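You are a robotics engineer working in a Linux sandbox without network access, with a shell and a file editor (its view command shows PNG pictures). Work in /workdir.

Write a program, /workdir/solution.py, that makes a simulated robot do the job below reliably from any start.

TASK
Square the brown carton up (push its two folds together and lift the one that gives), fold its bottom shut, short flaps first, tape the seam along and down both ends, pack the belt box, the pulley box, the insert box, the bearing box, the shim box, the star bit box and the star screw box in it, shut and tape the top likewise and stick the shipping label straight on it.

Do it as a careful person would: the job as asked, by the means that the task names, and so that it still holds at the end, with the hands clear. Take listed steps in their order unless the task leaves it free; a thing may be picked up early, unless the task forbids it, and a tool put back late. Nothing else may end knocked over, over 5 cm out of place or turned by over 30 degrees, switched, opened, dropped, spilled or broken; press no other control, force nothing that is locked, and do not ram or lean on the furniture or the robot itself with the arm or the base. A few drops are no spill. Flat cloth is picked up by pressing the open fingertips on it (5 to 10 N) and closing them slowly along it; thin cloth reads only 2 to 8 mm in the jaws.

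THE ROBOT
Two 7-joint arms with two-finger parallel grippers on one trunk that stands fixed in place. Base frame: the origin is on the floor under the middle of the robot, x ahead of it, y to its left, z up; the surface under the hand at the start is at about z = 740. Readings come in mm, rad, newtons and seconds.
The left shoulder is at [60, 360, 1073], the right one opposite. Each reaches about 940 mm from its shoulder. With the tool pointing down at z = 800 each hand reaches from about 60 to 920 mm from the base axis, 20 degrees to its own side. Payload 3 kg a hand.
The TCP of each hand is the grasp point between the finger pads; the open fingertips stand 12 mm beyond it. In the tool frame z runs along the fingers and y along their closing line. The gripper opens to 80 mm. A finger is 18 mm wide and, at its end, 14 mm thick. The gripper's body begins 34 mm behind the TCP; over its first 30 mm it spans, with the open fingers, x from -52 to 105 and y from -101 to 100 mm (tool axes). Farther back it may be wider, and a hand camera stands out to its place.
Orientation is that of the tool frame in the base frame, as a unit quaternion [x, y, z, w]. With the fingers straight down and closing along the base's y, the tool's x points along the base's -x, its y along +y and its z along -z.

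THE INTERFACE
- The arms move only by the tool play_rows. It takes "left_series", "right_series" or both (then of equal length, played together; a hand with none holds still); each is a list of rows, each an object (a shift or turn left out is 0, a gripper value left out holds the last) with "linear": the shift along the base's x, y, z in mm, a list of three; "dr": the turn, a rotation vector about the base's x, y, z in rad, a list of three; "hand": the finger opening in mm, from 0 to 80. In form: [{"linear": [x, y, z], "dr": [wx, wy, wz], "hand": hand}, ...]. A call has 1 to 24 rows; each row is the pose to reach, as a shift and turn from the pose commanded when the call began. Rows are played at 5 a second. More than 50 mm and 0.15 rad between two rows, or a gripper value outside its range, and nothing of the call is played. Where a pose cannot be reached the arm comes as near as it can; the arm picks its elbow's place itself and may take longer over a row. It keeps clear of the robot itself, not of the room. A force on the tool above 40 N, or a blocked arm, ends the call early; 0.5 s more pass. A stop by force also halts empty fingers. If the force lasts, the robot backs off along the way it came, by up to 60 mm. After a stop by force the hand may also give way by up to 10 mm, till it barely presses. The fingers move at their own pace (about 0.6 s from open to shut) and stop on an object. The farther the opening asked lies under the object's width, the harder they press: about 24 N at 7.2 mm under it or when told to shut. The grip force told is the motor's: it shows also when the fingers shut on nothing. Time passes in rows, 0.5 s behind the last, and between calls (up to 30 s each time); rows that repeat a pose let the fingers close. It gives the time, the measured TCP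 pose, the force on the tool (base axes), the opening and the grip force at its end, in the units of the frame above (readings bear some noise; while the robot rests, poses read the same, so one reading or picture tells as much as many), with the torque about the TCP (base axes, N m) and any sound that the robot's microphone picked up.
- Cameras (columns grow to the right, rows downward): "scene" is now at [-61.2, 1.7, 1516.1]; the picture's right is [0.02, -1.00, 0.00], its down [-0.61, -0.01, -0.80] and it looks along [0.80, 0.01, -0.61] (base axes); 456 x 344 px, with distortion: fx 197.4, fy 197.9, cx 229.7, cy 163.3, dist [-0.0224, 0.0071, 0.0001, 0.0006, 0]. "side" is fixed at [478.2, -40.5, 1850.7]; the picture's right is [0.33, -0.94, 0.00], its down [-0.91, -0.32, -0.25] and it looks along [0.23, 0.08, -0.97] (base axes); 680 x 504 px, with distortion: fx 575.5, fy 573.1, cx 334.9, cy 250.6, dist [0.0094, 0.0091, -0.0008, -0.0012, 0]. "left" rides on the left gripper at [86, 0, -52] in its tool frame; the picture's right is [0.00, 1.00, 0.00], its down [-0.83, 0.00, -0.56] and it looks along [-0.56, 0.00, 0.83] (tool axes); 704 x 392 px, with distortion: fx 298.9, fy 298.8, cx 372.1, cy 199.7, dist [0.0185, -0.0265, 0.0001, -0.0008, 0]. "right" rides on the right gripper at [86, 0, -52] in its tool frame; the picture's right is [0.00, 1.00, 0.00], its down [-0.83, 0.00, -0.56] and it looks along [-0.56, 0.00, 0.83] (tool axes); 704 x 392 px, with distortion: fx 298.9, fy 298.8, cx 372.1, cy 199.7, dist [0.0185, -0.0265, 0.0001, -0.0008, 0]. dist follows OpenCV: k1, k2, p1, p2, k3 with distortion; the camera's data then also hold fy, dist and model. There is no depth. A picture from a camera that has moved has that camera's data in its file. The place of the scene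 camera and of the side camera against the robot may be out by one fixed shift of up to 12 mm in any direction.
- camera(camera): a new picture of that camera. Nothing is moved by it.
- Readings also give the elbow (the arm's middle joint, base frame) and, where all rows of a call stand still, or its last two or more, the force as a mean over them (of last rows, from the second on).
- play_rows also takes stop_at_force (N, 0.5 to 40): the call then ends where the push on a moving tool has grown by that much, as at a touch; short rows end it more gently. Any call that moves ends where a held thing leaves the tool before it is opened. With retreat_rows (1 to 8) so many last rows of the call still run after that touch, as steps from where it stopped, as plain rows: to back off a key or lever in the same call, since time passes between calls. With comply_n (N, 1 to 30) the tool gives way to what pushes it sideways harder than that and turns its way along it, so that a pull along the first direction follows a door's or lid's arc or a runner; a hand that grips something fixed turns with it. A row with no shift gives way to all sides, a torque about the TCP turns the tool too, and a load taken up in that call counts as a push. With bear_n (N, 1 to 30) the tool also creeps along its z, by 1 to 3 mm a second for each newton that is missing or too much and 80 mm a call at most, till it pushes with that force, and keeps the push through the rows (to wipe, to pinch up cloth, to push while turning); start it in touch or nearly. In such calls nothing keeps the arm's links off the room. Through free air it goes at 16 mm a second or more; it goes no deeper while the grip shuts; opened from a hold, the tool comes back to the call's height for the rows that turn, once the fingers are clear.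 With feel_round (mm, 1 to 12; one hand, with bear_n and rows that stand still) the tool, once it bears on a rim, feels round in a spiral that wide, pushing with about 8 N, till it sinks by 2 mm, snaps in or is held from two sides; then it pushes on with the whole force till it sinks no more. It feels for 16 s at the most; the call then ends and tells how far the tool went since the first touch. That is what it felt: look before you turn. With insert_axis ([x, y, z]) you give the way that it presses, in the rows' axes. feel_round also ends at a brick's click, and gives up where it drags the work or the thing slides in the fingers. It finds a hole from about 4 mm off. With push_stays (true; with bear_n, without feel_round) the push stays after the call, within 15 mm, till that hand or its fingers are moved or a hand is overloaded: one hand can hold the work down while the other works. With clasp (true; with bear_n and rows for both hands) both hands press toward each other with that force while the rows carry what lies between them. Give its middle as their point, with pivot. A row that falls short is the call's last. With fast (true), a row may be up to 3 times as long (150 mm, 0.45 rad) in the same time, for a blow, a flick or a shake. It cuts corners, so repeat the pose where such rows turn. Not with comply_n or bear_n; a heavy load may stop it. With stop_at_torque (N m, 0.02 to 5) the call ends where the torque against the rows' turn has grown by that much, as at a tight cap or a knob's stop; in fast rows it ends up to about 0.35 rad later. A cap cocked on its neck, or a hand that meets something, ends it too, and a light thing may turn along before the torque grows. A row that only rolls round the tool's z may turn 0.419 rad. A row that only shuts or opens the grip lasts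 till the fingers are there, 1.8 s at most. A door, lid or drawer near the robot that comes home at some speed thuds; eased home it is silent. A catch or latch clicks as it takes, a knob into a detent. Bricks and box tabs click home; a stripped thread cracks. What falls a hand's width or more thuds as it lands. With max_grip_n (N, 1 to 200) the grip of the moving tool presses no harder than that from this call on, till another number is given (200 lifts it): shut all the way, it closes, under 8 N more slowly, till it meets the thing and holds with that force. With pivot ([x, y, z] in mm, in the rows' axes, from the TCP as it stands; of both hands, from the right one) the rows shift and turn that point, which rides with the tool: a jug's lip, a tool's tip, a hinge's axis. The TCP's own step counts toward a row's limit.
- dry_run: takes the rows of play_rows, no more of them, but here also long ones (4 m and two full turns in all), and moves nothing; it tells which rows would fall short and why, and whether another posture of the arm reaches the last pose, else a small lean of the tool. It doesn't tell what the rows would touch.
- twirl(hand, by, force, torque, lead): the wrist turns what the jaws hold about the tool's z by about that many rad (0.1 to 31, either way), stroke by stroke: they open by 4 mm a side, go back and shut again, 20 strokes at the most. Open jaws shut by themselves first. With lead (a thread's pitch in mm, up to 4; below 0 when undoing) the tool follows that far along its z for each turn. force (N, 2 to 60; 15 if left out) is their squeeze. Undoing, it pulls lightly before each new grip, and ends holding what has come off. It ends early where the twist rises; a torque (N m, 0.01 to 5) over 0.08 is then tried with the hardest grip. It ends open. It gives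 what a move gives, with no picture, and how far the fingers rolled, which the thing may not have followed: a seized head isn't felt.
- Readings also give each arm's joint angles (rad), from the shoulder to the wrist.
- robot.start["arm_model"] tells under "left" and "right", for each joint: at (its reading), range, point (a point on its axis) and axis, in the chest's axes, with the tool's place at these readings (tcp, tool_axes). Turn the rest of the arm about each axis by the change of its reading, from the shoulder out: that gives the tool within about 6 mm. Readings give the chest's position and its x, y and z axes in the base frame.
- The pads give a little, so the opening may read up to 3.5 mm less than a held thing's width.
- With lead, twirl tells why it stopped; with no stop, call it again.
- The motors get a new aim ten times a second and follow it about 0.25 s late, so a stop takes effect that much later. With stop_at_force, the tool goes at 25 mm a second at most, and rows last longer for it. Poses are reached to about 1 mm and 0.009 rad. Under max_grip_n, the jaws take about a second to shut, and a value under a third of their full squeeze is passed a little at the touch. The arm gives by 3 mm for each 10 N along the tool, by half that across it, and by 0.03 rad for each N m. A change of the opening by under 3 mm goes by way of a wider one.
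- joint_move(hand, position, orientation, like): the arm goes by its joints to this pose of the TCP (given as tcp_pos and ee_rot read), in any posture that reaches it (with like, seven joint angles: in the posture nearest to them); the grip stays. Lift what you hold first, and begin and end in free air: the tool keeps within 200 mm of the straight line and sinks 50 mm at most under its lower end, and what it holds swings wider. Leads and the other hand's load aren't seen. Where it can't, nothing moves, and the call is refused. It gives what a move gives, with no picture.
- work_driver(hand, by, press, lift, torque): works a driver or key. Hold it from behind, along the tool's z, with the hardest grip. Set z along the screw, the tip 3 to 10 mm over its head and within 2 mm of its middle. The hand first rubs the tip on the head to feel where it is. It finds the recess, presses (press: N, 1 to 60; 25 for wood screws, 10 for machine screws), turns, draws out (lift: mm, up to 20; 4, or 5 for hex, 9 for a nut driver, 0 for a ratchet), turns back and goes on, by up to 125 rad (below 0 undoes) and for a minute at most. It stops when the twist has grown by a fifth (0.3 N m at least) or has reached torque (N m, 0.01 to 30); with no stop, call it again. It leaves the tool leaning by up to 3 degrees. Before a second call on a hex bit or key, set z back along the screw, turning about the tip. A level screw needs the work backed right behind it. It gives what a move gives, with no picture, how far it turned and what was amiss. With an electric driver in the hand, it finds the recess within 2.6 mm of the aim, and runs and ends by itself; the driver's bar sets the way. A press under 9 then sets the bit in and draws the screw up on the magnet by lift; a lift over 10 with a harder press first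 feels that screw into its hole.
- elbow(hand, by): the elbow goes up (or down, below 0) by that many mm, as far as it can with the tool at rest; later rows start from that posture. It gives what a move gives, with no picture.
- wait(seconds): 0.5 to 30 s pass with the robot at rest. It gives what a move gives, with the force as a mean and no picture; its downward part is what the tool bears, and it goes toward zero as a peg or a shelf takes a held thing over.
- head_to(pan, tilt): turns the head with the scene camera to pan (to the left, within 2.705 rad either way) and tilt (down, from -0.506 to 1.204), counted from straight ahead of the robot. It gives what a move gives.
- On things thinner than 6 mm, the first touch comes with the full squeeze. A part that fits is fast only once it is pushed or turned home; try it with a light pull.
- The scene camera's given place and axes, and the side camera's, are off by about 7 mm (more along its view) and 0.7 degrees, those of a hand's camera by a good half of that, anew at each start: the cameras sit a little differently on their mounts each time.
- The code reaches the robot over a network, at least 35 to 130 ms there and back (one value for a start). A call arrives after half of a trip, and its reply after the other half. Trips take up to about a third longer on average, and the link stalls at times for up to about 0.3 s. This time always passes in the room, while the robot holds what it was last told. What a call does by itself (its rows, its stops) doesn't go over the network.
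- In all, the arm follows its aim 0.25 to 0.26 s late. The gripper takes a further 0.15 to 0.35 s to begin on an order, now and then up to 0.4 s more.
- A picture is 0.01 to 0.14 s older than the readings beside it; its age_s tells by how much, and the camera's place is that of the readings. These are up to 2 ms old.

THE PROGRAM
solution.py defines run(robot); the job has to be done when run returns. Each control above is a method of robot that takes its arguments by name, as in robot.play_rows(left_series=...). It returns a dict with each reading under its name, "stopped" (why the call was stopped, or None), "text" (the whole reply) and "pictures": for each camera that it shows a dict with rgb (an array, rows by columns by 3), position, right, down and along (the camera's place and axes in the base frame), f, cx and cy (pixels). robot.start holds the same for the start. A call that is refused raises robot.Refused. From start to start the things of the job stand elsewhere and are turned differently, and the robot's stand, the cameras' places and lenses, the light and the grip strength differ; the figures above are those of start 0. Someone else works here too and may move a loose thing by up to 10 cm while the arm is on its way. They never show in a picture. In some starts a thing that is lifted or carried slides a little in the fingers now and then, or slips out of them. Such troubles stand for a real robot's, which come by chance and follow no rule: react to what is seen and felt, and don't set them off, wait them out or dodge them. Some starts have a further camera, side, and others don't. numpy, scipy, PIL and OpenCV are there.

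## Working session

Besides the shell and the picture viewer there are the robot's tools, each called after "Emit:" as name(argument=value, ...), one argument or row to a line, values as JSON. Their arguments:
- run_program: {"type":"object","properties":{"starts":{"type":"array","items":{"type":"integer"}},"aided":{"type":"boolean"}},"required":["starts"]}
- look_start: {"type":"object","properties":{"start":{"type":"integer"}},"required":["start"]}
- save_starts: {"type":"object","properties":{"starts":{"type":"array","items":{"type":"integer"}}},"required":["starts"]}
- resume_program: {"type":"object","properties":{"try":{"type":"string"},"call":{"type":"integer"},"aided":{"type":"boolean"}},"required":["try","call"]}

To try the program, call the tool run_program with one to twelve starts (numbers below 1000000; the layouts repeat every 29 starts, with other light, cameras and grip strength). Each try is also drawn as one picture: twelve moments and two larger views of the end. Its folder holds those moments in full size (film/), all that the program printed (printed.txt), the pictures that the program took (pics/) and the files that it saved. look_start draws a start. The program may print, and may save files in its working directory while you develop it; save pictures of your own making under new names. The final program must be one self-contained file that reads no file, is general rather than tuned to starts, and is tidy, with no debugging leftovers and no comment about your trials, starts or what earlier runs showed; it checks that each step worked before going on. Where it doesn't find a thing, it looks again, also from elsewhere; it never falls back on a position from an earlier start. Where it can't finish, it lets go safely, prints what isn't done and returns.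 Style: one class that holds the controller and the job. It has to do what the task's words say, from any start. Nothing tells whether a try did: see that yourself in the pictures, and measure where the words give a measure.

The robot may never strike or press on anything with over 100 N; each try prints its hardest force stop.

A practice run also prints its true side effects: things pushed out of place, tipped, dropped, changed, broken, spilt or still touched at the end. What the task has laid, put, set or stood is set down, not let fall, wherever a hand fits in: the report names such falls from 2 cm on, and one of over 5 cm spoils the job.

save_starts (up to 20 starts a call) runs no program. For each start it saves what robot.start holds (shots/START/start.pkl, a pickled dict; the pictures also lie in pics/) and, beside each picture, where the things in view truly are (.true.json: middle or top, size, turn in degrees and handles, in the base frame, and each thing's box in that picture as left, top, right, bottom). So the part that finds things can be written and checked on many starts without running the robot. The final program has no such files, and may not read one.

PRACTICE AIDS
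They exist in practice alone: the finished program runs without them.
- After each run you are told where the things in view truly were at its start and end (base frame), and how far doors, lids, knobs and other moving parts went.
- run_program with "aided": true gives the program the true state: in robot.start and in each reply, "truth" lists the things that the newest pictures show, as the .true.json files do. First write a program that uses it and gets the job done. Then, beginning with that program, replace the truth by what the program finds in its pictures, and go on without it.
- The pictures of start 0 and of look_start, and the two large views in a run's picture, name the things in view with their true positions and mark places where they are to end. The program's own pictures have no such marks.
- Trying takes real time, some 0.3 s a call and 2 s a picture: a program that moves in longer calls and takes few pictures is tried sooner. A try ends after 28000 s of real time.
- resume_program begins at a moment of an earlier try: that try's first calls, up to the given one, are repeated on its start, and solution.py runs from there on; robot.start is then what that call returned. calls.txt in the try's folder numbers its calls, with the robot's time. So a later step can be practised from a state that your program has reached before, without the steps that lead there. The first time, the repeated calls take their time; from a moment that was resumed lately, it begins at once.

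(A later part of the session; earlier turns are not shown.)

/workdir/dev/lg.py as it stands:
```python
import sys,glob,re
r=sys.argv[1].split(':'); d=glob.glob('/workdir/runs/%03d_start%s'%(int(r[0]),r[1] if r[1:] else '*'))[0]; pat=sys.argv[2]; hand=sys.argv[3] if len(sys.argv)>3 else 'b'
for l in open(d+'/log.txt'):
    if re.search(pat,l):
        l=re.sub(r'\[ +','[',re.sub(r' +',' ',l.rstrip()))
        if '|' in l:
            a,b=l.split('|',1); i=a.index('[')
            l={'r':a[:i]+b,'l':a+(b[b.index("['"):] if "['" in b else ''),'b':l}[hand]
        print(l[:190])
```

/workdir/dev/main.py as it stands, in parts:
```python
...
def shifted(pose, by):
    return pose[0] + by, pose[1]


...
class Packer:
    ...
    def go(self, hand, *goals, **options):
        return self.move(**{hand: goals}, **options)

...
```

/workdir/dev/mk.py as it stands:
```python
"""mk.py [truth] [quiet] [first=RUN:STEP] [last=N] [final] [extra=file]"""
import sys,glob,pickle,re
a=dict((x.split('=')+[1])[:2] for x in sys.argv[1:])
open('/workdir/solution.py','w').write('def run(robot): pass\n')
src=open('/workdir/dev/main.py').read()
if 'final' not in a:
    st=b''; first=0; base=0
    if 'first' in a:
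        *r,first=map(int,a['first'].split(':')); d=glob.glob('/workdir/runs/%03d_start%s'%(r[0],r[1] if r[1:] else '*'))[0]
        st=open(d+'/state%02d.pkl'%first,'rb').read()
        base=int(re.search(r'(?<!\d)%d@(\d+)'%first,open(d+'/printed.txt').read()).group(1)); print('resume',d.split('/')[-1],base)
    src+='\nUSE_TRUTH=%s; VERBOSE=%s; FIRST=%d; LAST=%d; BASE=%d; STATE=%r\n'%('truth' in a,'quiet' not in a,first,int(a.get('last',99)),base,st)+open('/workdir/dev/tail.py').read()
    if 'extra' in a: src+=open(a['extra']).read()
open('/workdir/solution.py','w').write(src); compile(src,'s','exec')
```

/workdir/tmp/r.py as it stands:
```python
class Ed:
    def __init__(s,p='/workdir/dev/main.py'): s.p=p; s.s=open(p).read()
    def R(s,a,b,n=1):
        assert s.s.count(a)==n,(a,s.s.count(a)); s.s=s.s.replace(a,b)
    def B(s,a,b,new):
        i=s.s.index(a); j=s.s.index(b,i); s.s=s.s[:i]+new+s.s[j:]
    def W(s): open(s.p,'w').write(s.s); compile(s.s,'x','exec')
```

```bash
cd /workdir && sed -n 1050,1053p dev/main.py; python3 dev/lg.py 120 '^ *#?(55[0-6]|70[5-9]|71[0-4])\b' r | head -40; python3 dev/lg.py 120 '^ *#?(53[4-9]|54[0-1])\b' r; head -5 runs/120_start149/log.txt; ls runs/120_start149/film runs/120_start149/pics | head -80
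```

```text
        self.require(19 < self.gap("right") < 30, "the gun's handle is not in the fingers")
        ahead, spot = rot(Z, values[3]) @ X, np.r_[GUN_SPOT, TABLE + 325]
        self.go("right", *[(grip[0] + 175 * (1 - cos(angle)) * ahead + 300 * sin(angle) * Z, grip[1])
                           for angle in range(15, 91, 15)], step=20)
550 look:407 t1062  [679.2 -300.3 1120.3] F[0.1 0.2 -0.1] g80.0 Tz-0.02
552 tip_over:371 t1065  [709. -191.5 882.5] F[-1.2 0.4 -0.3] g46.9 Tz0.01
553 tip_over:372 t1068  [708.3 -190.7 859.1] F[-0.6 1.5 1.5] g3.9 Tz0.01 ["stopped in row 13 (right hand): the force on the tool changed by as much as was asked; the commanded pose now lies 
554 tip_over:374 t1073  [712.5 -263.6 857.1] F[-8.1 -4.9 35.8] g5.7 Tz-0.12
555 tip_over:374 t1074  [713.9 -268.2 856.6] F[1. 0.5 2.6] g5.5 Tz0.02 ['stopped in row 3 (right hand): the force on the tool passed its limit at 41 N (the readings are from after the stop);
556 open_idle_fingers:1467 t1076  [714.3 -268.6 857.7] F[0.5 0.2 2.3] g21.3 Tz0.05
705 look:407 t1342  [681. -200.9 1099.5] F[-0.3 0. 0.1] g79.9 Tz-0.01
707 survey:546 t1345  [678.8 -301.4 1120.5] F[-0.4 -0.6 0.1] g79.9 Tz-0.01
708 look:407 t1346  [679.6 -300.5 1120.2] F[-0.2 -0. -0.1] g79.9 Tz0.01
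710 dangle_gun:1045 t1352  [462.8 -57.9 787.9] F[-0.1 0.7 -0.7] g59.9 Tz-0.01
711 reach:293 t1355  [497.8 -68. 753.5] F[-0.4 0.2 -0.4] g59.9 Tz-0.00
712 dangle_gun:1049 t1359  [497.8 -68. 753.5] F[0.1 -0. 0.1] g22.2 Tz-0.03
713 dangle_gun:1052 t1363  [589.9 -96. 1019. ] F[0.7 0. -0.1] g12.3 Tz-0.02 ['heard: thud, thud', 'stopped in row 17 (right hand): the held thing left the tool; the commanded pose is now the
714 withdraw:1472 t1364  [575.1 -92.4 1053.8] F[0.7 0.2 0.1] g0.2 Tz-0.01
535 dangle_gun:1045 t1031  [540.7 -242.8 818.1] F[-0.2 -0.2 -0.2] g60.1 Tz-0.01
536 reach:293 t1034  [540.5 -242.3 767.8] F[-0.2 0.9 0.4] g60.1 Tz0.01
537 dangle_gun:1049 t1038  [540.4 -241.7 768. ] F[-0.1 0.1 -0.1] g21.8 Tz0.05
538 dangle_gun:1052 t1043  [715.5 -254.1 1068.1] F[0.6 -0.2 -3.6] g21.8 Tz0.02
539 dangle_gun:1059 t1046  [773.8 -257.3 1065.3] F[0.4 -0.4 -4.2] g21.8 Tz-0.04
540 dangle_gun:1060 t1048  [775.2 -256.5 1052.4] F[-0.5 0.3 0.2] g5.5 Tz0.01 ['stopped in row 5 (right hand): the held thing left the tool; the commanded pose is now the measured one']
541 park:324 t1049  [775.1 -256.4 1052.3] F[0. 0.3 0.5] g0.1 Tz0.02
503 park:324 t985 [ 559.5  329.9 1100.3] F[-0.3  0.   0.6] g79.7 | [ 631.6 -165.4 1070. ] F[-0.2 -0.9 -0.4] g80.2 Tz0.01 
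504 park:324 t988 [ 560.1  329.7 1100. ] F[-0.8 -0.2 -0.3] g79.7 | [ 559.7 -329.8 1100.1] F[-0.6 -0.6 -0.6] g80.2 Tz0.02 
505 take_gun:966 t989 [ 559.8  329.6 1099.9] F[-0.3 -0.1  0.2] g79.7 | [ 619.6 -279.2 1100. ] F[-0.1 -0.8  1. ] g80.2 Tz0.00 
506 seek:536 t991 [ 560.1  330.  1099.8] F[-0.4 -0.4  0.3] g79.7 | [ 639.8 -270.7 1001.5] F[ 0.1 -0.6  0.2] g69.9 Tz0.00 
507 look:407 t992 [ 560.2  330.1 1099.7] F[-0.3 -0.1  0. ] g79.7 | [ 639.8 -270.4 1001.5] F[ 0.1 -0.1  0.1] g69.9 Tz-0.01 
runs/120_start149/film:
00_0s.png
01_36s.png
02_92s.png
03_156s.png
04_222s.png
05_323s.png
06_503s.png
07_693s.png
08_859s.png
09_1006s.png
10_1238s.png
11_1398s.png

runs/120_start149/pics:
555_right.json
555_right.png
561_right.json
561_right.png
565_right.json
565_right.png
571_right.json
571_right.png
582_right.json
582_right.png
585_right.json
585_right.png
588_right.json
588_right.png
599_right.json
599_right.png
602_right.json
602_right.png
606_right.json
606_right.png
618_right.json
618_right.png
621_right.json
621_right.png
624_right.json
624_right.png
632_right.json
632_right.png
636_right.json
636_right.png
639_right.json
639_right.png
652_right.json
652_right.png
655_right.json
655_right.png
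658_right.json
658_right.png
661_left.json
661_left.png
664_right.json
664_right.png
668_right.json
668_right.png
672_right.json
672_right.png
678_right.json
678_right.png
688_right.json
688_right.png
691_right.json
691_right.png
694_right.json
694_right.png
707_right.json
707_right.png
710_right.json
710_right.png
713_right.json
713_right.png
726_right.json
726_right.png
729_right.json
729_right.png
732_right.json
```

View /workdir/runs/120_start149/film.png

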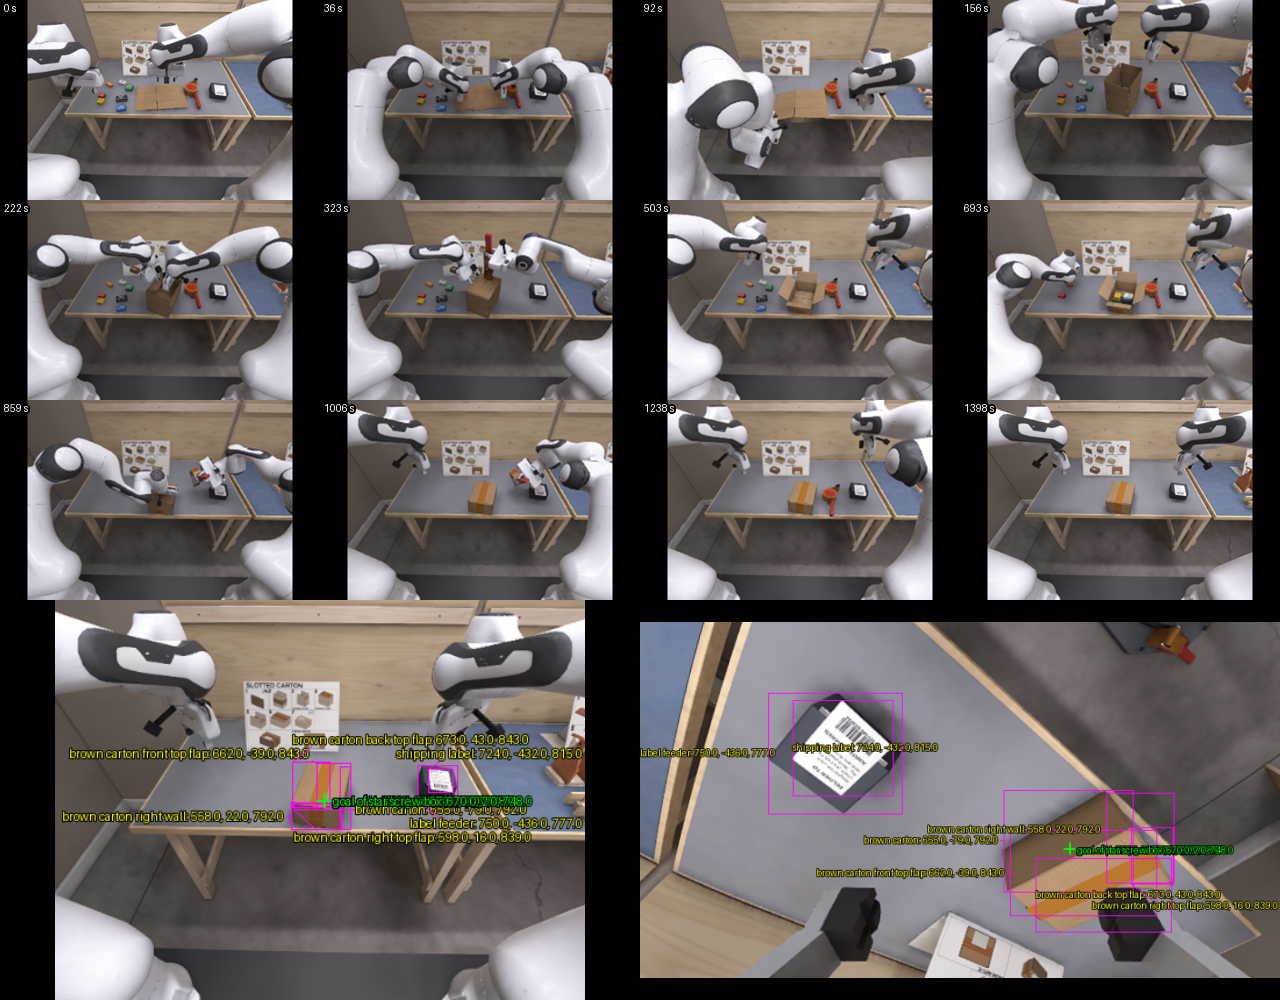

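```bash
cd /workdir && cat > tmp/e.py <<'E'
from r import Ed
e=Ed()
e.R('self.go(hand, *[shifted(pose, sunk * Z) for pose in poses], step=4)','self.go(hand, *[shifted(pose, sunk * Z) for pose in poses], step=4, touch=18)')
e.W()
E
PYTHONPATH=tmp python3 tmp/e.py; sed -n 1140,1516p dev/main.py
```

```text
        self.gun_length, self.roller_shift = 179.0, np.zeros(2)
        edge = self.start_tape()
        for along in (edge, edge - 20, 55):
            self.roll((along, 13), 90, 10)
        self.measure_gun()
        self.roll((55, 13), 90, 10)

        side = self.fingertips(0, 64, -self.s, 35)
        self.go("left", seam(30), shifted(seam(55), 100 * self.s - 40 * self.t),
                (*shifted(side(50), 56 * self.s), 80), side(20))
        self.go("left", side(-1), step=5)
        self.press("left", 15)
        for along, force in ((10, 11), (-40, 11), (-80, 11), (-97, 8)):
            self.roll((along, 13), 90, force)
        self.gun_length, self.roller_shift = self.gun_length + self.roller_shift[1], np.array([-5.0, 0.0])
        self.lead_roller(((-122, 10), 80), ((-131, 6), 35), ((-135, -11), -10))
        for height in (-11, -11, -26, -42):
            self.roll((-125.5, height), 180, 8)
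        self.require(not self.parted, "the tape parted on the way")
        self.cut_tape()

    def cut_tape(self):
        """Tips the blade into the tape where the roller stands, and takes both hands off the carton."""
        if not self.roller:
            return
        (spot, facing), self.roller = self.roller, None
        spot, normal = spot + self.roller_shift, np.array([cos(facing), sin(facing)])
        if facing == 180:
            self.lead_roller(*[(spot - 2 * normal, lean) for lean in range(-2, 39, 8)])
            for lean, depth in ((44, 3), (50, 4), (55, 4), (58, 6), (61, 9), (63, 11)):
                if self.taping:
                    self.lead_roller((spot - depth * normal, lean))
        self.taped = self.parted and facing == 180
        self.go("right", shifted(self.aim["right"], 45 * np.c_[self.t, Z] @ normal), step=6)
        self.go("left", shifted(self.aim["left"], (0, 40, 60)), shifted(self.aim["left"], (0, 80, 160)))
        along, height = spot[0] + 45 * normal[0], 35 if self.taped else 110
        self.go("right", self.gun_pose((along, height), 65),
                shifted(self.gun_pose((max(along, 0), height), 55), -170 * self.s))
        self.taping = False

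    def seal(self):
        if self.attempt:
            self.watch()
        if not self.taped:
            self.restore_gun()
            self.take_gun()
            self.tape_seam()
            self.put_back()
        self.taped, self.flaps[:] = False, 90
        self.watch()
        self.require(min(self.flaps[2:]) > 75, "the tape does not hold the flaps")

    # ----- turning over -----

    def clasp(self, centre, axes, tilt, gap):
        """Poses in which the open fingertips of both hands lie on the long walls."""
        _, s, up = axes.T
        poses = []
        for out in (s, -s):
            finger, flank = -out * cos(tilt) - up * sin(tilt), up * cos(tilt) - out * sin(tilt)
            tip = centre + out * (HALF_SHORT + BOARD + gap) + FINGER_HALF_WIDTH * np.sign(tilt) * (up - flank)
            poses.append((tip - FINGERTIP * finger, frame(finger, -flank), 80))
        return poses

    def squeeze(self):
        line = self.pose("left")[0] - self.pose("right")[0]
        return (self.force("left") - self.force("right")) @ line / np.linalg.norm(line) / 2

    def turn_over(self):
        self.watch()
        centre, axes = self.at(0, 0, self.face - 75), rot(Z, self.yaw)
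        wide = self.clasp(centre, axes, 35, 30)
        self.both([shifted(pose, 130 * Z) for pose in wide], wide)
        for gap in range(2, -13, -2):
            self.both(*[self.clasp(centre, axes, 35, gap)] * 3, step=8)
            if self.squeeze() > 8:
                break
        self.require(self.squeeze() > 8, "the carton is not between the hands")
        self.held = HANDS, []

        def carry(*stages, step=25):
            poses = [self.clasp(np.array(place, float), rot(Z, yaw) @ rot(Y, pitch), tilt, gap)
                     for place, yaw, pitch, tilt in stages]
            self.both(*poses, poses[-1], poses[-1], step=step)
            self.require(self.squeeze() > 3, "the carton slipped from between the hands")

        carry((centre + 30 * Z, self.yaw, 0, 35), ((650, -10, 930), -12, 0, 18), ((610, 0, 950), 0, 0, 0))
        carry(*[((610, 0, 950), 0, pitch, 0) for pitch in (45, 90, 135, 180)])
        carry(((650, -10, 900), -10, 180, -12), ((660, -10, 830), -17, 180, -20))
        carry(((660, -10, TABLE + 75), -17, 180, -20), step=4)
        self.set_carton(660, -10, -17)
        self.both([shifted(self.aim[hand], 25 * side * self.s) for hand, side in zip(HANDS, (1, -1))], step=8)
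        self.held = None
        self.both([shifted(self.aim[hand], (-40, 60 * side, 200)) for hand, side in zip(HANDS, (1, -1))],
                  *[self.clasp(np.array([610.0, 0, 1050]), rot(Y, pitch), 0, 90) for pitch in (135, 45, 0)])
        self.hinge, self.face, self.flaps = HINGE_UPRIGHT, FACE_UPRIGHT, np.zeros(4)
        self.watch()

    # ----- packing -----

    def box_grips(self, place, size, offset, tilt, depth):
        """The grips on a box that keep the hand off the carton, easiest first: pose, tilt and width between the fingers."""
        choices = []
        for quarter in range(4):
            yaw, width = wrap(place[2] + 90 * quarter, -90), size[1 - quarter % 2]
            ways = []
            for more, lean in ((0, 0), (0, 8), (0, -8), (8, 0)):
                axes = down(yaw) @ rot(X, lean) @ rot(Y, tilt + more)
                dip = np.abs(axes[2]) @ (FINGER_HALF_WIDTH, width / 2 + 15, FINGERTIP)
                position = np.r_[place[:2], TABLE + max(size[2] - depth, dip + 5)] - offset * down(yaw)[:, 0]
                wrist = position - WRIST * axes[:, 2]
                along, across, _ = (wrist - self.centre) @ rot(Z, self.yaw)
                stretch = max(np.linalg.norm(wrist - SHOULDERS["left"]) - WRIST_REACH, 0)
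                near_flap = np.clip(240 - across, 0, 30) * (along > -60)
                cost = width + abs(lean) + more + abs(yaw + 90) / 20 + 10 * stretch + near_flap
                ways.append((cost, (position, axes), tilt + more, width))
            way = min(ways, key=lambda way: way[0])
            body = way[1][0] + HAND_BODY @ way[1][1].T
            crowded = any(self.in_the_way(body + height * Z, 10) for height in (0, 30, 60, 90))
            if -215 < yaw < (80 if self.attempt else 30) and width <= 72 and not crowded:
                choices.append(way)
        choices.sort(key=lambda choice: choice[0])
        return [choice[1:] for choice in choices if choice[0] < choices[0][0] + 100]

    def free_grips(self, grips, others):
        """Those grips on a box whose fingers come down clear of the other boxes' outlines, with room for the arm."""
        def clear(pose, width):
            tips = cuboid(*pose, (-9, 0, 9), np.outer((1, -1), width / 2 + np.array([8, 15, 22])).ravel(), (FINGERTIP,))
            return all(cv2.pointPolygonTest(other, tuple(tip[:2]), True) < -3 for other in others for tip in tips)

        return [grip for grip in grips if clear(grip[0], grip[2]) and self.has_room("left", grip[0], 10)]

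    def restore_box(self, name, colour, size, grips):
        """Makes a box that has slipped out of the fingers lie flat where it can be gripped.

        Gives the outlines of the boxes round it, or None if it has fallen into the carton."""
        stands = [(np.array(place, float), down(yaw, lean), 80) for place, yaw, lean in
                  (((740, 340, 1030), -90, 25), ((620, 250, 1030), -20, 10), ((660, 380, 950), -100, 0))]
        later = BOXES[[box[0] for box in BOXES].index(name) + 1:]
        for _ in range(5):
            views = self.survey("left", stands)
            lying, place = self.find_fallen_box(views, colour, size)
            if place is None:
                self.require(self.shows_in_carton(colour), "the fallen %s was not found" % name)
                return None
            found = [(self.find_box(views[0], *box[1:3]), box[2]) for box in later]
            others = [cv2.convexHull(block_shape(at, *sides[:2], (0,))[0, :, :2].astype(np.float32))
                      for at, sides in found if at is not None]
            top = np.r_[place[:2], TABLE + lying[2]]
            if lying == size and self.free_grips(grips(place), others):
                return others
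            if lying == size or not self.lay_box_flat(top, lying, place[2], others):
                self.slide("left", top, self.way_into_the_open(place, grips, others, 0 if lying == size else 280), 5)
        raise RuntimeError("the fallen %s could not be put right" % name)

    def lay_box_flat(self, top, lying, yaw, others):
        """Tips a box that stands on a narrow face over to the side with more room; tells whether the hand could do that."""
        def room(push):
            landing = top + (lying[1] + lying[2]) / 2 * push
            clear = [-cv2.pointPolygonTest(other, tuple(landing[:2]), True) for other in others]
            return min(*clear, 60, landing[0] - TABLE_EDGE) + 0.1 * min((landing - self.centre) @ self.s, 330)

        push = max(rot(Z, yaw) @ Y, rot(Z, yaw) @ -Y, key=room)
        return any(self.tip_over("left", top + lying[1] / 2 * push, push, wrap(yaw + turn, -90, 180)) for turn in (90, 0))

    def way_into_the_open(self, place, grips, others, across):
        """The shortest slide, not through other boxes, that takes a box at least this far across and lets it be gripped."""
        for way in sorted(np.mgrid[-120:121:12, -120:157:12, 0:1].reshape(3, -1).T, key=np.linalg.norm):
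            goal = place[:3] + way
            if (goal[0] > 570 and (goal - self.centre) @ self.s > across
                    and all(cv2.pointPolygonTest(other, tuple(place[:2] + share * way[:2]), True) < -20
                            for other in others for share in (0.3, 0.6, 1))
                    and all(self.free_grips(grips(goal + 5 * slack), others) for slack in (X, -X, Y, -Y))):
                return way
        raise RuntimeError("the hand has no room at the fallen box")

    def take_box(self, name, colour, size, grips):
        """Grips a box on the table; gives the grip's pose and tilt and the width between the fingers."""
        stands = [(np.array(place, float), down(yaw, lean), 80) for place, yaw, lean in
                  (((740, 340, 1030), -90, 25), ((640, 400, 1000), 0, 10), ((700, 200, 1080), -90, 20))]

        def choose(place):
            choices = grips(place)
            if not choices:
                self.dropped.add("left")
                raise RuntimeError("the %s lies too near the carton" % name)
            return choices[self.attempt % len(choices)]

        self.go("left", stands[0])
        self.swing("left", stands[0], ELBOW_OUT["left"])
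        place = self.home_in("left", stands, name, lambda view: self.find_box(view, colour, size),
                             lambda place: choose(place)[0])
        grip, tilt, width = choose(place)
        self.go("left", (*shifted(grip, 50 * Z), min(width + 16, 80)), shifted(grip, 32 * Z), step=10)
        self.require(self.reach("left", grip), "the fingers did not pass round the " + name)
        self.fingers(0, "left")
        self.require(abs(self.gap("left") - width + 1) < 4, "the %s is not in the fingers" % name)
        self.held = ("left",), [(np.array([680.0, 300, 950]), down(-60, tilt)), shifted(grip, 100 * Z), shifted(grip, 20 * Z)]
        return grip, tilt, width

    def pack(self, name, colour, size, across, tilt, depth):
        """Stacks a box on its side of the carton, or on the other one if it would stand out over the rim there."""
        def grips(place):
            choices = self.box_grips(place, size, abs(across) - 30, tilt, depth)
            return self.attempt and self.free_grips(choices, others) or choices

        def inside(side, height, out=30):
            return self.at(0, out * side, height), down(self.yaw - 90 * side, lean)

        if self.attempt:
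            self.watch()
        self.go("right", (np.array([560.0, -400, TRAVEL]), down(40)))
        others = []
        if "left" in self.dropped or self.attempt > 1:
            others = self.restore_box(name, colour, size, grips)
            self.dropped.discard("left")
            if others is None:
                return
        grip, lean, width = self.take_box(name, colour, size, grips)
        first, over_base = int(np.sign(across)), grip[0][2] - TABLE
        aside = shifted(grip, 55 * Z + max(300 - (grip[0] - self.centre) @ self.s, 0) * self.s)
        beside = self.at(-60, 300, aside[0][2])
        self.go("left", shifted(grip, 55 * Z), aside, ((aside[0] + beside) / 2, down(-90, lean)),
                (beside, down(self.yaw - 45 - 45 * first, lean)), (beside, inside(first, 0)[1]),
                inside(first, 950, 240 * first))
        for side in (first, -first):
            expected = self.stacks[side] + over_base
            self.go("left", inside(side, 950), inside(side, max(900, expected + 15)))
            if self.go("left", inside(side, expected + 15), touch=3):
                self.require(self.attempt, "the %s met something on its way down" % name)
            else:
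                self.require(self.go("left", inside(side, TABLE + over_base - 8), step=3, touch=2),
                             "the %s found nothing to stand on" % name)
            self.require(abs(self.gap("left") - width + 1) < 4, "the %s slipped out of the fingers" % name)
            top = self.aim["left"][0][2] - over_base + size[2]
            if top < self.face:
                self.fingers(min(width + 16, 80), "left")
                self.stacks[side], self.held = top, None
            self.go("left", inside(side, 980), (np.array([630.0, 150, 990]), down(-30, lean)))
            if not self.held:
                return
        raise RuntimeError("the carton has no room for the " + name)

    # ----- label -----

    def take_label(self):
        """Pinches the end of the label that overhangs its feeder and draws it off.

        The hand backs off as it shuts, so that the lower finger follows the end's arc instead of pushing it along."""
        stands = [(np.array(place, float), down(yaw, 20), 62) for place, yaw in
                  (((760, -350, 1030), 90), ((680, -400, 1030), 0), ((640, -300, 1100), 0))]
        x, y, yaw, _ = self.seek("right", stands, "shipping label", lambda view: self.find_label(view, LABEL_HEIGHT))
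        self.require(y < -250, "the label is not on its feeder")
        ahead = rot(Z, wrap(yaw, 0, 180)) @ X
        finger = ahead * cos(42) - Z * sin(42)

        def pinch(share, back=0, height=0):
            lead = (8 * share ** 2 - back) * ahead + (height - 6 * share) * Z
            return np.array([x, y, LABEL_HEIGHT + 1]) - 19 * ahead - 33 * finger + lead, frame(finger, np.cross(ahead, Z))

        self.swing("right", pinch(1, 80, 170), (-1.05, 0.8, 1.0, 2.0, -2.25, 0.4, 0.1))
        self.go("right", pinch(1, 70, 60))
        self.require(self.reach("right", pinch(1, 40)) and self.reach("right", pinch(1)),
                     "the fingers did not get to the label")
        for share, opening in ((1, 54), (0.75, 40), (0.5, 27), (0.25, 14), (0, 6)):
            self.go("right", (*pinch(share), opening))
        self.fingers(0, "right")
        self.require(self.gap("right") < 1, "the label is wedged between the fingers")
        self.go("right", pinch(0, 50, 85), step=8)
        self.go("right", (np.array([660.0, -250, 1000]), pinch(0)[1]))

    def press_label(self, along, across):
        """Sets the shut fingertips of the left hand down on the label."""
        tips = self.fingertips(along, across, -self.t * cos(30) - self.s * sin(30), 15)
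        self.go("left", (*tips(40), 0), tips(15))
        self.require(self.go("left", tips(-12), step=3, touch=3), "no carton under the label")
        self.press("left", 12)

    def lay_label(self):
        """Lays the label along the right flap. The left hand pins its far end while the right one peels off its glue."""
        finger = self.t * cos(30) - Z * sin(30)

        def laying(height):
            return self.at(15 - np.sqrt(76 ** 2 - height ** 2), -38, self.face + height) - 33 * finger, frame(finger, -self.s)

        self.go("right", shifted(laying(54), 50 * Z), laying(54), step=25)
        self.go("right", *[laying(height) for height in (45, 35, 25, 15)], step=4)
        self.go("left", (self.at(45, 60, self.face + 130), down(self.yaw - 150, -15), 0))
        self.press_label(2, -38)
        self.fingers(16, "right")
        self.go("right", shifted(self.aim["right"], -45 * self.t + 10 * Z), step=3)
        self.go("right", shifted(self.aim["right"], -20 * self.t - 100 * self.s + 80 * Z),
                (np.array([600.0, -330, 1050]), laying(0)[1]))
        self.go("left", shifted(self.aim["left"], 40 * Z))
        self.park("right")

    def label_on_carton(self):
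        """Place and turn of the label in the carton's axes, or None."""
        for view in self.watch():
            place = self.find_label(view, self.face)
            if place is not None:
                along, across, _ = (np.r_[place[:2], 0] - self.centre) @ rot(Z, self.yaw)
                if abs(along) < HALF_LONG and abs(across) < HALF_SHORT:
                    return along, across, wrap(place[2] - self.yaw, 0, 180)
        return None

    def stick_label(self):
        place = self.label_on_carton() if self.attempt else None
        if place is None:
            self.take_label()
            self.lay_label()
            place = -36, -38, 0
        for along in (38, 0, -38):
            self.press_label(place[0] + along, place[1])
            self.go("left", shifted(self.aim["left"], 30 * Z))
        self.rise("left", height=1000)
        place = self.label_on_carton()
        self.require(place and abs(place[2]) < 8, "the label does not lie straight on the carton")

    # ----- the job -----

    def open_idle_fingers(self):
        """Opens the fingers that have lost what they held, and those that pinch something they are not to carry."""
        if self.held and all(self.gap(hand) < 1 for hand in self.held[0]):
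            self.note_loss()
        for hand in HANDS:
            if self.reading[hand + "_gripper_force"] > 3 and not (self.held and hand in self.held[0]):
                self.fingers(min(self.gap(hand) + 16, 80), hand)

    def withdraw(self):
        low = [hand for hand in HANDS if self.aim[hand][0][2] < 1030]
        if low:
            self.move(**{hand: [shifted(backed(self.aim[hand], 20), 20 * Z)] for hand in low}, step=10)
            self.rise(*low, height=1060)

    def let_go(self):
        """Sets down whatever is held and takes the hands clear; what goes amiss on the way is tried once more."""
        for action in (self.open_idle_fingers, self.cut_tape, self.put_back, self.withdraw, self.park):
            for _ in range(2):
                try:
                    action()
                    break
                except self.troubles:
                    continue

    def steps(self):
        shut = [("short flaps", self.shut_short_flaps), ("long flaps", self.shut_long_flaps), ("tape", self.seal)]
        tidy = [("putting the tape gun back", self.restore_gun)]
        return ([("opening the flat carton", self.open_carton), ("squaring the carton up", self.stand_carton)]
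                + [("the bottom's " + name, step) for name, step in shut] + tidy
                + [("turning the carton over", self.turn_over), ("opening the top", self.open_top)]
                + [("packing the " + box[0], lambda box=box: self.pack(*box)) for box in BOXES]
                + [("the top's " + name, step) for name, step in shut] + tidy
                + [("the label", self.stick_label)])

    def persist(self, step):
        """Tries a step up to six times, letting go in between; gives what went wrong if it never worked."""
        for self.attempt in range(6):
            try:
                return step()
            except self.troubles as error:
                problem = error
            self.let_go()
        return problem

    def work(self):
        steps = self.steps()
        for index, (_, step) in enumerate(steps):
            problem = self.persist(step)
            if problem and step != self.restore_gun:
                print("Stopped: %s. Not done: %s." % (problem, ", ".join(name for name, _ in steps[index:])))
                return
        print("The carton is packed, taped and labelled." + " Not done: putting the tape gun back." * bool(self.dropped))


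def run(robot):
    Packer(robot).work()
```

```bash
cd /workdir && cp dev/main.py dev/main_121.py && python3 dev/mk.py final && cmp solution.py dev/main.py && python3 -m py_compile solution.py && grep -nE 'open\(|pickle|truth|print\(' solution.py
```

```text
1292:                self.slide("left", top, self.way_into_the_open(place, grips, others, 0 if lying == size else 280), 5)
1305:    def way_into_the_open(self, place, grips, others, across):
1510:                print("Stopped: %s. Not done: %s." % (problem, ", ".join(name for name, _ in steps[index:])))
1512:        print("The carton is packed, taped and labelled." + " Not done: putting the tape gun back." * bool(self.dropped))
```

Emit:
run_program(
  starts=[203,204,205,206,207,232,233,234,235,236,20,21],
)

```text
start 203: the program ran to its end; ended at 1143 s after 627 calls; force stops 0; side effects: none; picture: runs/121_start203/film.png
truly, at the start (base frame, mm): brown carton middle [679.0, 139.0, 742.0], turned -76.0 degrees; belt box middle [710.0, 320.0, 754.0], turned -92.0 degrees; brown carton inside top [635.0, 128.0, 823.0], turned -76.0 degrees; pulley box middle [809.0, 323.0, 755.0], turned -88.0 degrees; insert box middle [632.0, 320.0, 751.0], turned -75.0 degrees; bearing box middle [608.0, 424.0, 754.0], turned -93.0 degrees; shim box middle [876.0, 266.0, 750.0], turned -94.0 degrees; star bit box middle [792.0, 470.0, 750.0], turned -62.0 degrees; star screw box middle [713.0, 413.0, 751.0], turned -67.0 degrees; shipping label middle [810.0, -419.0, 815.0], turned -85.0 degrees; brown carton back bottom flap middle [629.0, -38.0, 751.0], turned to 0.0 degrees (shut 90.0, open 0.0); brown carton back wall middle [718.0, -16.0, 751.0], turned to 178.0 degrees (shut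 90.0, open 0.0); brown carton front bottom flap middle [590.0, 117.0, 742.0], turned to 0.0 degrees (shut 90.0, open 0.0); brown carton back top flap middle [806.0, 7.0, 751.0], turned to 0.0 degrees (shut 90.0, open 0.0); brown carton left bottom flap middle [586.0, 147.0, 748.0], turned to 0.0 degrees (shut 90.0, open 0.0); brown carton left wall middle [671.0, 169.0, 748.0], turned to 2.0 degrees (shut 90.0, open 0.0)
truly, at the end (base frame, mm): brown carton middle [650.0, -89.0, 792.0], turned 168.0 degrees; belt box middle [656.0, -44.0, 757.0], turned 78.0 degrees; brown carton inside top [666.0, -9.0, 748.0], turned 168.0 degrees; pulley box middle [674.0, 37.0, 758.0], turned -101.0 degrees; insert box middle [657.0, -46.0, 782.0], turned 168.0 degrees; bearing box middle [673.0, 36.0, 787.0], turned 169.0 degrees; shim box middle [656.0, -46.0, 803.0], turned 168.0 degrees; star bit box middle [672.0, 34.0, 811.0], turned -100.0 degrees; star screw box middle [656.0, -47.0, 824.0], turned 78.0 degrees; shipping label middle [613.0, -37.0, 845.0], turned -101.0 degrees; brown carton front top flap middle [658.0, -49.0, 843.0], turned to 90.0 degrees (shut 90.0, open 0.0); brown carton back top flap middle [672.0, 32.0, 843.0], turned to 89.8 degrees (shut 90.0, open 0.0); brown carton left top flap middle [734.0, -24.0, 839.0], turned to 89.7 degrees (shut 90.0, open 0.0); brown carton right top flap middle [595.0, 7.0, 839.0], turned to 89.7 degrees (shut 90.0, open 0.0); brown carton back wall middle [680.0, 72.0, 792.0], turned to 91.2 degrees (shut 90.0, open 0.0); brown carton right wall middle [555.0, 14.0, 792.0], turned to 88.8 degrees (shut 90.0, open 0.0)
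truly, parts that move: brown carton back bottom flap turns from 90 (shut) to 0 (open) degrees: 0 at the start, -43.1 to 90.3 on the way, 90 at the end; brown carton back wall turns from 90 (shut) to 0 (open) degrees: 178 at the start, 90.7 to 178 on the way, 91.2 at the end; brown carton front bottom flap turns from 90 (shut) to 0 (open) degrees: 0 at the start, -42.6 to 90.3 on the way, 90 at the end; brown carton back top flap turns from 90 (shut) to 0 (open) degrees: 0 at the start, -88.3 to 90.3 on the way, 89.8 at the end; brown carton left bottom flap turns from 90 (shut) to 0 (open) degrees: 0 at the start, -6.1 to 95.4 on the way, 89.7 at the end; brown carton left wall turns from 90 (shut) to 0 (open) degrees: 2 at the start, 2 to 135 on the way, 88.8 at the end; brown carton left top flap turns from 90 (shut) to 0 (open) degrees: 0 at the start, -35.9 to 95.3 on the way, 89.7 at the end; brown carton front top flap turns from 90 (shut) to 0 (open) degrees: 0 at the start, -90.1 to 90.3 on the way, 90 at the end
The carton is packed, taped and labelled.

start 204: the program ran to its end; ended at 1062 s after 574 calls; force stops 0; side effects: none; picture: runs/121_start204/film.png
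truly, at the start (base frame, mm): brown carton middle [668.0, 97.0, 742.0], turned -91.0 degrees; belt box middle [726.0, 313.0, 754.0], turned -77.0 degrees; brown carton inside top [623.0, 98.0, 823.0], turned -91.0 degrees; pulley box middle [816.0, 326.0, 755.0], turned -87.0 degrees; insert box middle [619.0, 280.0, 751.0], turned -105.0 degrees; bearing box middle [601.0, 445.0, 754.0], turned -100.0 degrees; shim box middle [912.0, 330.0, 750.0], turned -75.0 degrees; star bit box middle [831.0, 425.0, 750.0], turned -91.0 degrees; star screw box middle [720.0, 464.0, 751.0], turned -80.0 degrees; shipping label middle [852.0, -417.0, 815.0], turned -106.0 degrees; brown carton back bottom flap middle [575.0, -62.0, 751.0], turned to 0.0 degrees (shut 90.0, open 0.0); brown carton back wall middle [666.0, -63.0, 751.0], turned to 178.0 degrees (shut 90.0, open 0.0); brown carton front bottom flap middle [576.0, 98.0, 742.0], turned to 0.0 degrees (shut 90.0, open 0.0); brown carton left bottom flap middle [581.0, 128.0, 748.0], turned to 0.0 degrees (shut 90.0, open 0.0); brown carton left wall middle [668.0, 127.0, 748.0], turned to 2.0 degrees (shut 90.0, open 0.0); brown carton back top flap middle [758.0, -63.0, 751.0], turned to 0.0 degrees (shut 90.0, open 0.0)
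truly, at the end (base frame, mm): brown carton middle [652.0, -92.0, 792.0], turned 170.0 degrees; belt box middle [656.0, -45.0, 757.0], turned 79.0 degrees; brown carton inside top [667.0, -12.0, 748.0], turned 170.0 degrees; pulley box middle [671.0, 33.0, 758.0], turned -101.0 degrees; insert box middle [657.0, -47.0, 782.0], turned 80.0 degrees; bearing box middle [671.0, 32.0, 787.0], turned -100.0 degrees; shim box middle [657.0, -49.0, 803.0], turned 169.0 degrees; star bit box middle [670.0, 28.0, 811.0], turned -101.0 degrees; star screw box middle [657.0, -51.0, 824.0], turned 80.0 degrees; shipping label middle [615.0, -42.0, 845.0], turned -101.0 degrees; brown carton back top flap middle [671.0, 29.0, 843.0], turned to 89.8 degrees (shut 90.0, open 0.0); brown carton front top flap middle [659.0, -52.0, 843.0], turned to 90.0 degrees (shut 90.0, open 0.0); brown carton right top flap middle [595.0, 2.0, 839.0], turned to 89.8 degrees (shut 90.0, open 0.0); brown carton back wall middle [678.0, 69.0, 792.0], turned to 91.3 degrees (shut 90.0, open 0.0); brown carton left top flap middle [735.0, -25.0, 839.0], turned to 89.7 degrees (shut 90.0, open 0.0); brown carton left wall middle [775.0, -31.0, 792.0], turned to 88.7 degrees (shut 90.0, open 0.0)
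truly, parts that move: brown carton back bottom flap turns from 90 (shut) to 0 (open) degrees: 0 at the start, -43.5 to 90.3 on the way, 90 at the end; brown carton back wall turns from 90 (shut) to 0 (open) degrees: 178 at the start, 45 to 178 on the way, 91.3 at the end; brown carton front bottom flap turns from 90 (shut) to 0 (open) degrees: 0 at the start, -43.7 to 90.3 on the way, 90 at the end; brown carton left bottom flap turns from 90 (shut) to 0 (open) degrees: 0 at the start, -6.7 to 96.9 on the way, 89.7 at the end; brown carton left wall turns from 90 (shut) to 0 (open) degrees: 2 at the start, 2 to 135 on the way, 88.7 at the end; brown carton back top flap turns from 90 (shut) to 0 (open) degrees: 0 at the start, -89.1 to 90.3 on the way, 89.8 at the end; brown carton left top flap turns from 90 (shut) to 0 (open) degrees: 0 at the start, -38.6 to 94.7 on the way, 89.7 at the end; brown carton front top flap turns from 90 (shut) to 0 (open) degrees: 0 at the start, -88.5 to 90.3 on the way, 90 at the end
The carton is packed, taped and labelled.

start 205: the program ran to its end; ended at 1040 s after 560 calls; force stops 0; side effects: none; picture: runs/121_start205/film.png
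truly, at the start (base frame, mm): brown carton middle [670.0, 127.0, 742.0], turned -70.0 degrees; belt box middle [698.0, 315.0, 754.0], turned -72.0 degrees; brown carton inside top [628.0, 112.0, 823.0], turned -70.0 degrees; pulley box middle [810.0, 304.0, 755.0], turned -91.0 degrees; insert box middle [621.0, 295.0, 751.0], turned -93.0 degrees; bearing box middle [638.0, 415.0, 754.0], turned -118.0 degrees; shim box middle [900.0, 284.0, 750.0], turned -105.0 degrees; star bit box middle [835.0, 425.0, 750.0], turned -76.0 degrees; star screw box middle [724.0, 465.0, 751.0], turned -68.0 degrees; shipping label middle [885.0, -400.0, 815.0], turned -92.0 degrees; brown carton back bottom flap middle [639.0, -55.0, 751.0], turned to 0.0 degrees (shut 90.0, open 0.0); brown carton front bottom flap middle [584.0, 96.0, 742.0], turned to 0.0 degrees (shut 90.0, open 0.0); brown carton left bottom flap middle [577.0, 125.0, 748.0], turned to 0.0 degrees (shut 90.0, open 0.0); brown carton right bottom flap middle [653.0, -82.0, 745.0], turned to -0.0 degrees (shut 90.0, open 0.0); brown carton back wall middle [725.0, -23.0, 751.0], turned to 178.0 degrees (shut 90.0, open 0.0); brown carton left wall middle [660.0, 155.0, 748.0], turned to 2.0 degrees (shut 90.0, open 0.0)
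truly, at the end (base frame, mm): brown carton middle [653.0, -92.0, 792.0], turned 169.0 degrees; belt box middle [657.0, -44.0, 757.0], turned 79.0 degrees; brown carton inside top [669.0, -11.0, 748.0], turned 169.0 degrees; pulley box middle [676.0, 33.0, 758.0], turned -11.0 degrees; insert box middle [659.0, -48.0, 782.0], turned 79.0 degrees; bearing box middle [676.0, 34.0, 787.0], turned -101.0 degrees; shim box middle [659.0, -50.0, 803.0], turned 169.0 degrees; star bit box middle [673.0, 29.0, 811.0], turned -101.0 degrees; star screw box middle [661.0, -50.0, 824.0], turned 79.0 degrees; shipping label middle [619.0, -40.0, 845.0], turned -101.0 degrees; brown carton front top flap middle [661.0, -52.0, 843.0], turned to 90.0 degrees (shut 90.0, open 0.0); brown carton back top flap middle [674.0, 30.0, 843.0], turned to 89.8 degrees (shut 90.0, open 0.0); brown carton left top flap middle [737.0, -26.0, 839.0], turned to 89.7 degrees (shut 90.0, open 0.0); brown carton right top flap middle [598.0, 3.0, 839.0], turned to 89.7 degrees (shut 90.0, open 0.0); brown carton back wall middle [682.0, 69.0, 792.0], turned to 91.0 degrees (shut 90.0, open 0.0); brown carton right wall middle [558.0, 11.0, 792.0], turned to 89.0 degrees (shut 90.0, open 0.0)
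truly, parts that move: brown carton back bottom flap turns from 90 (shut) to 0 (open) degrees: 0 at the start, -44.8 to 90.3 on the way, 90 at the end; brown carton front bottom flap turns from 90 (shut) to 0 (open) degrees: 0 at the start, -42.9 to 90.3 on the way, 90 at the end; brown carton left bottom flap turns from 90 (shut) to 0 (open) degrees: 0 at the start, -5.5 to 96.6 on the way, 89.7 at the end; brown carton right bottom flap turns from 90 (shut) to 0 (open) degrees: -0 at the start, -6 to 96 on the way, 89.7 at the end; brown carton back wall turns from 90 (shut) to 0 (open) degrees: 178 at the start, 90.6 to 178 on the way, 91 at the end; brown carton left wall turns from 90 (shut) to 0 (open) degrees: 2 at the start, 2 to 135 on the way, 89 at the end; brown carton left top flap turns from 90 (shut) to 0 (open) degrees: 0 at the start, -38.9 to 95.6 on the way, 89.7 at the end; brown carton front top flap turns from 90 (shut) to 0 (open) degrees: 0 at the start, -88.2 to 90.3 on the way, 90 at the end
The carton is packed, taped and labelled.

start 206: the program ran to its end; ended at 1065 s after 577 calls; force stops 0; side effects: none; picture: runs/121_start206/film.png
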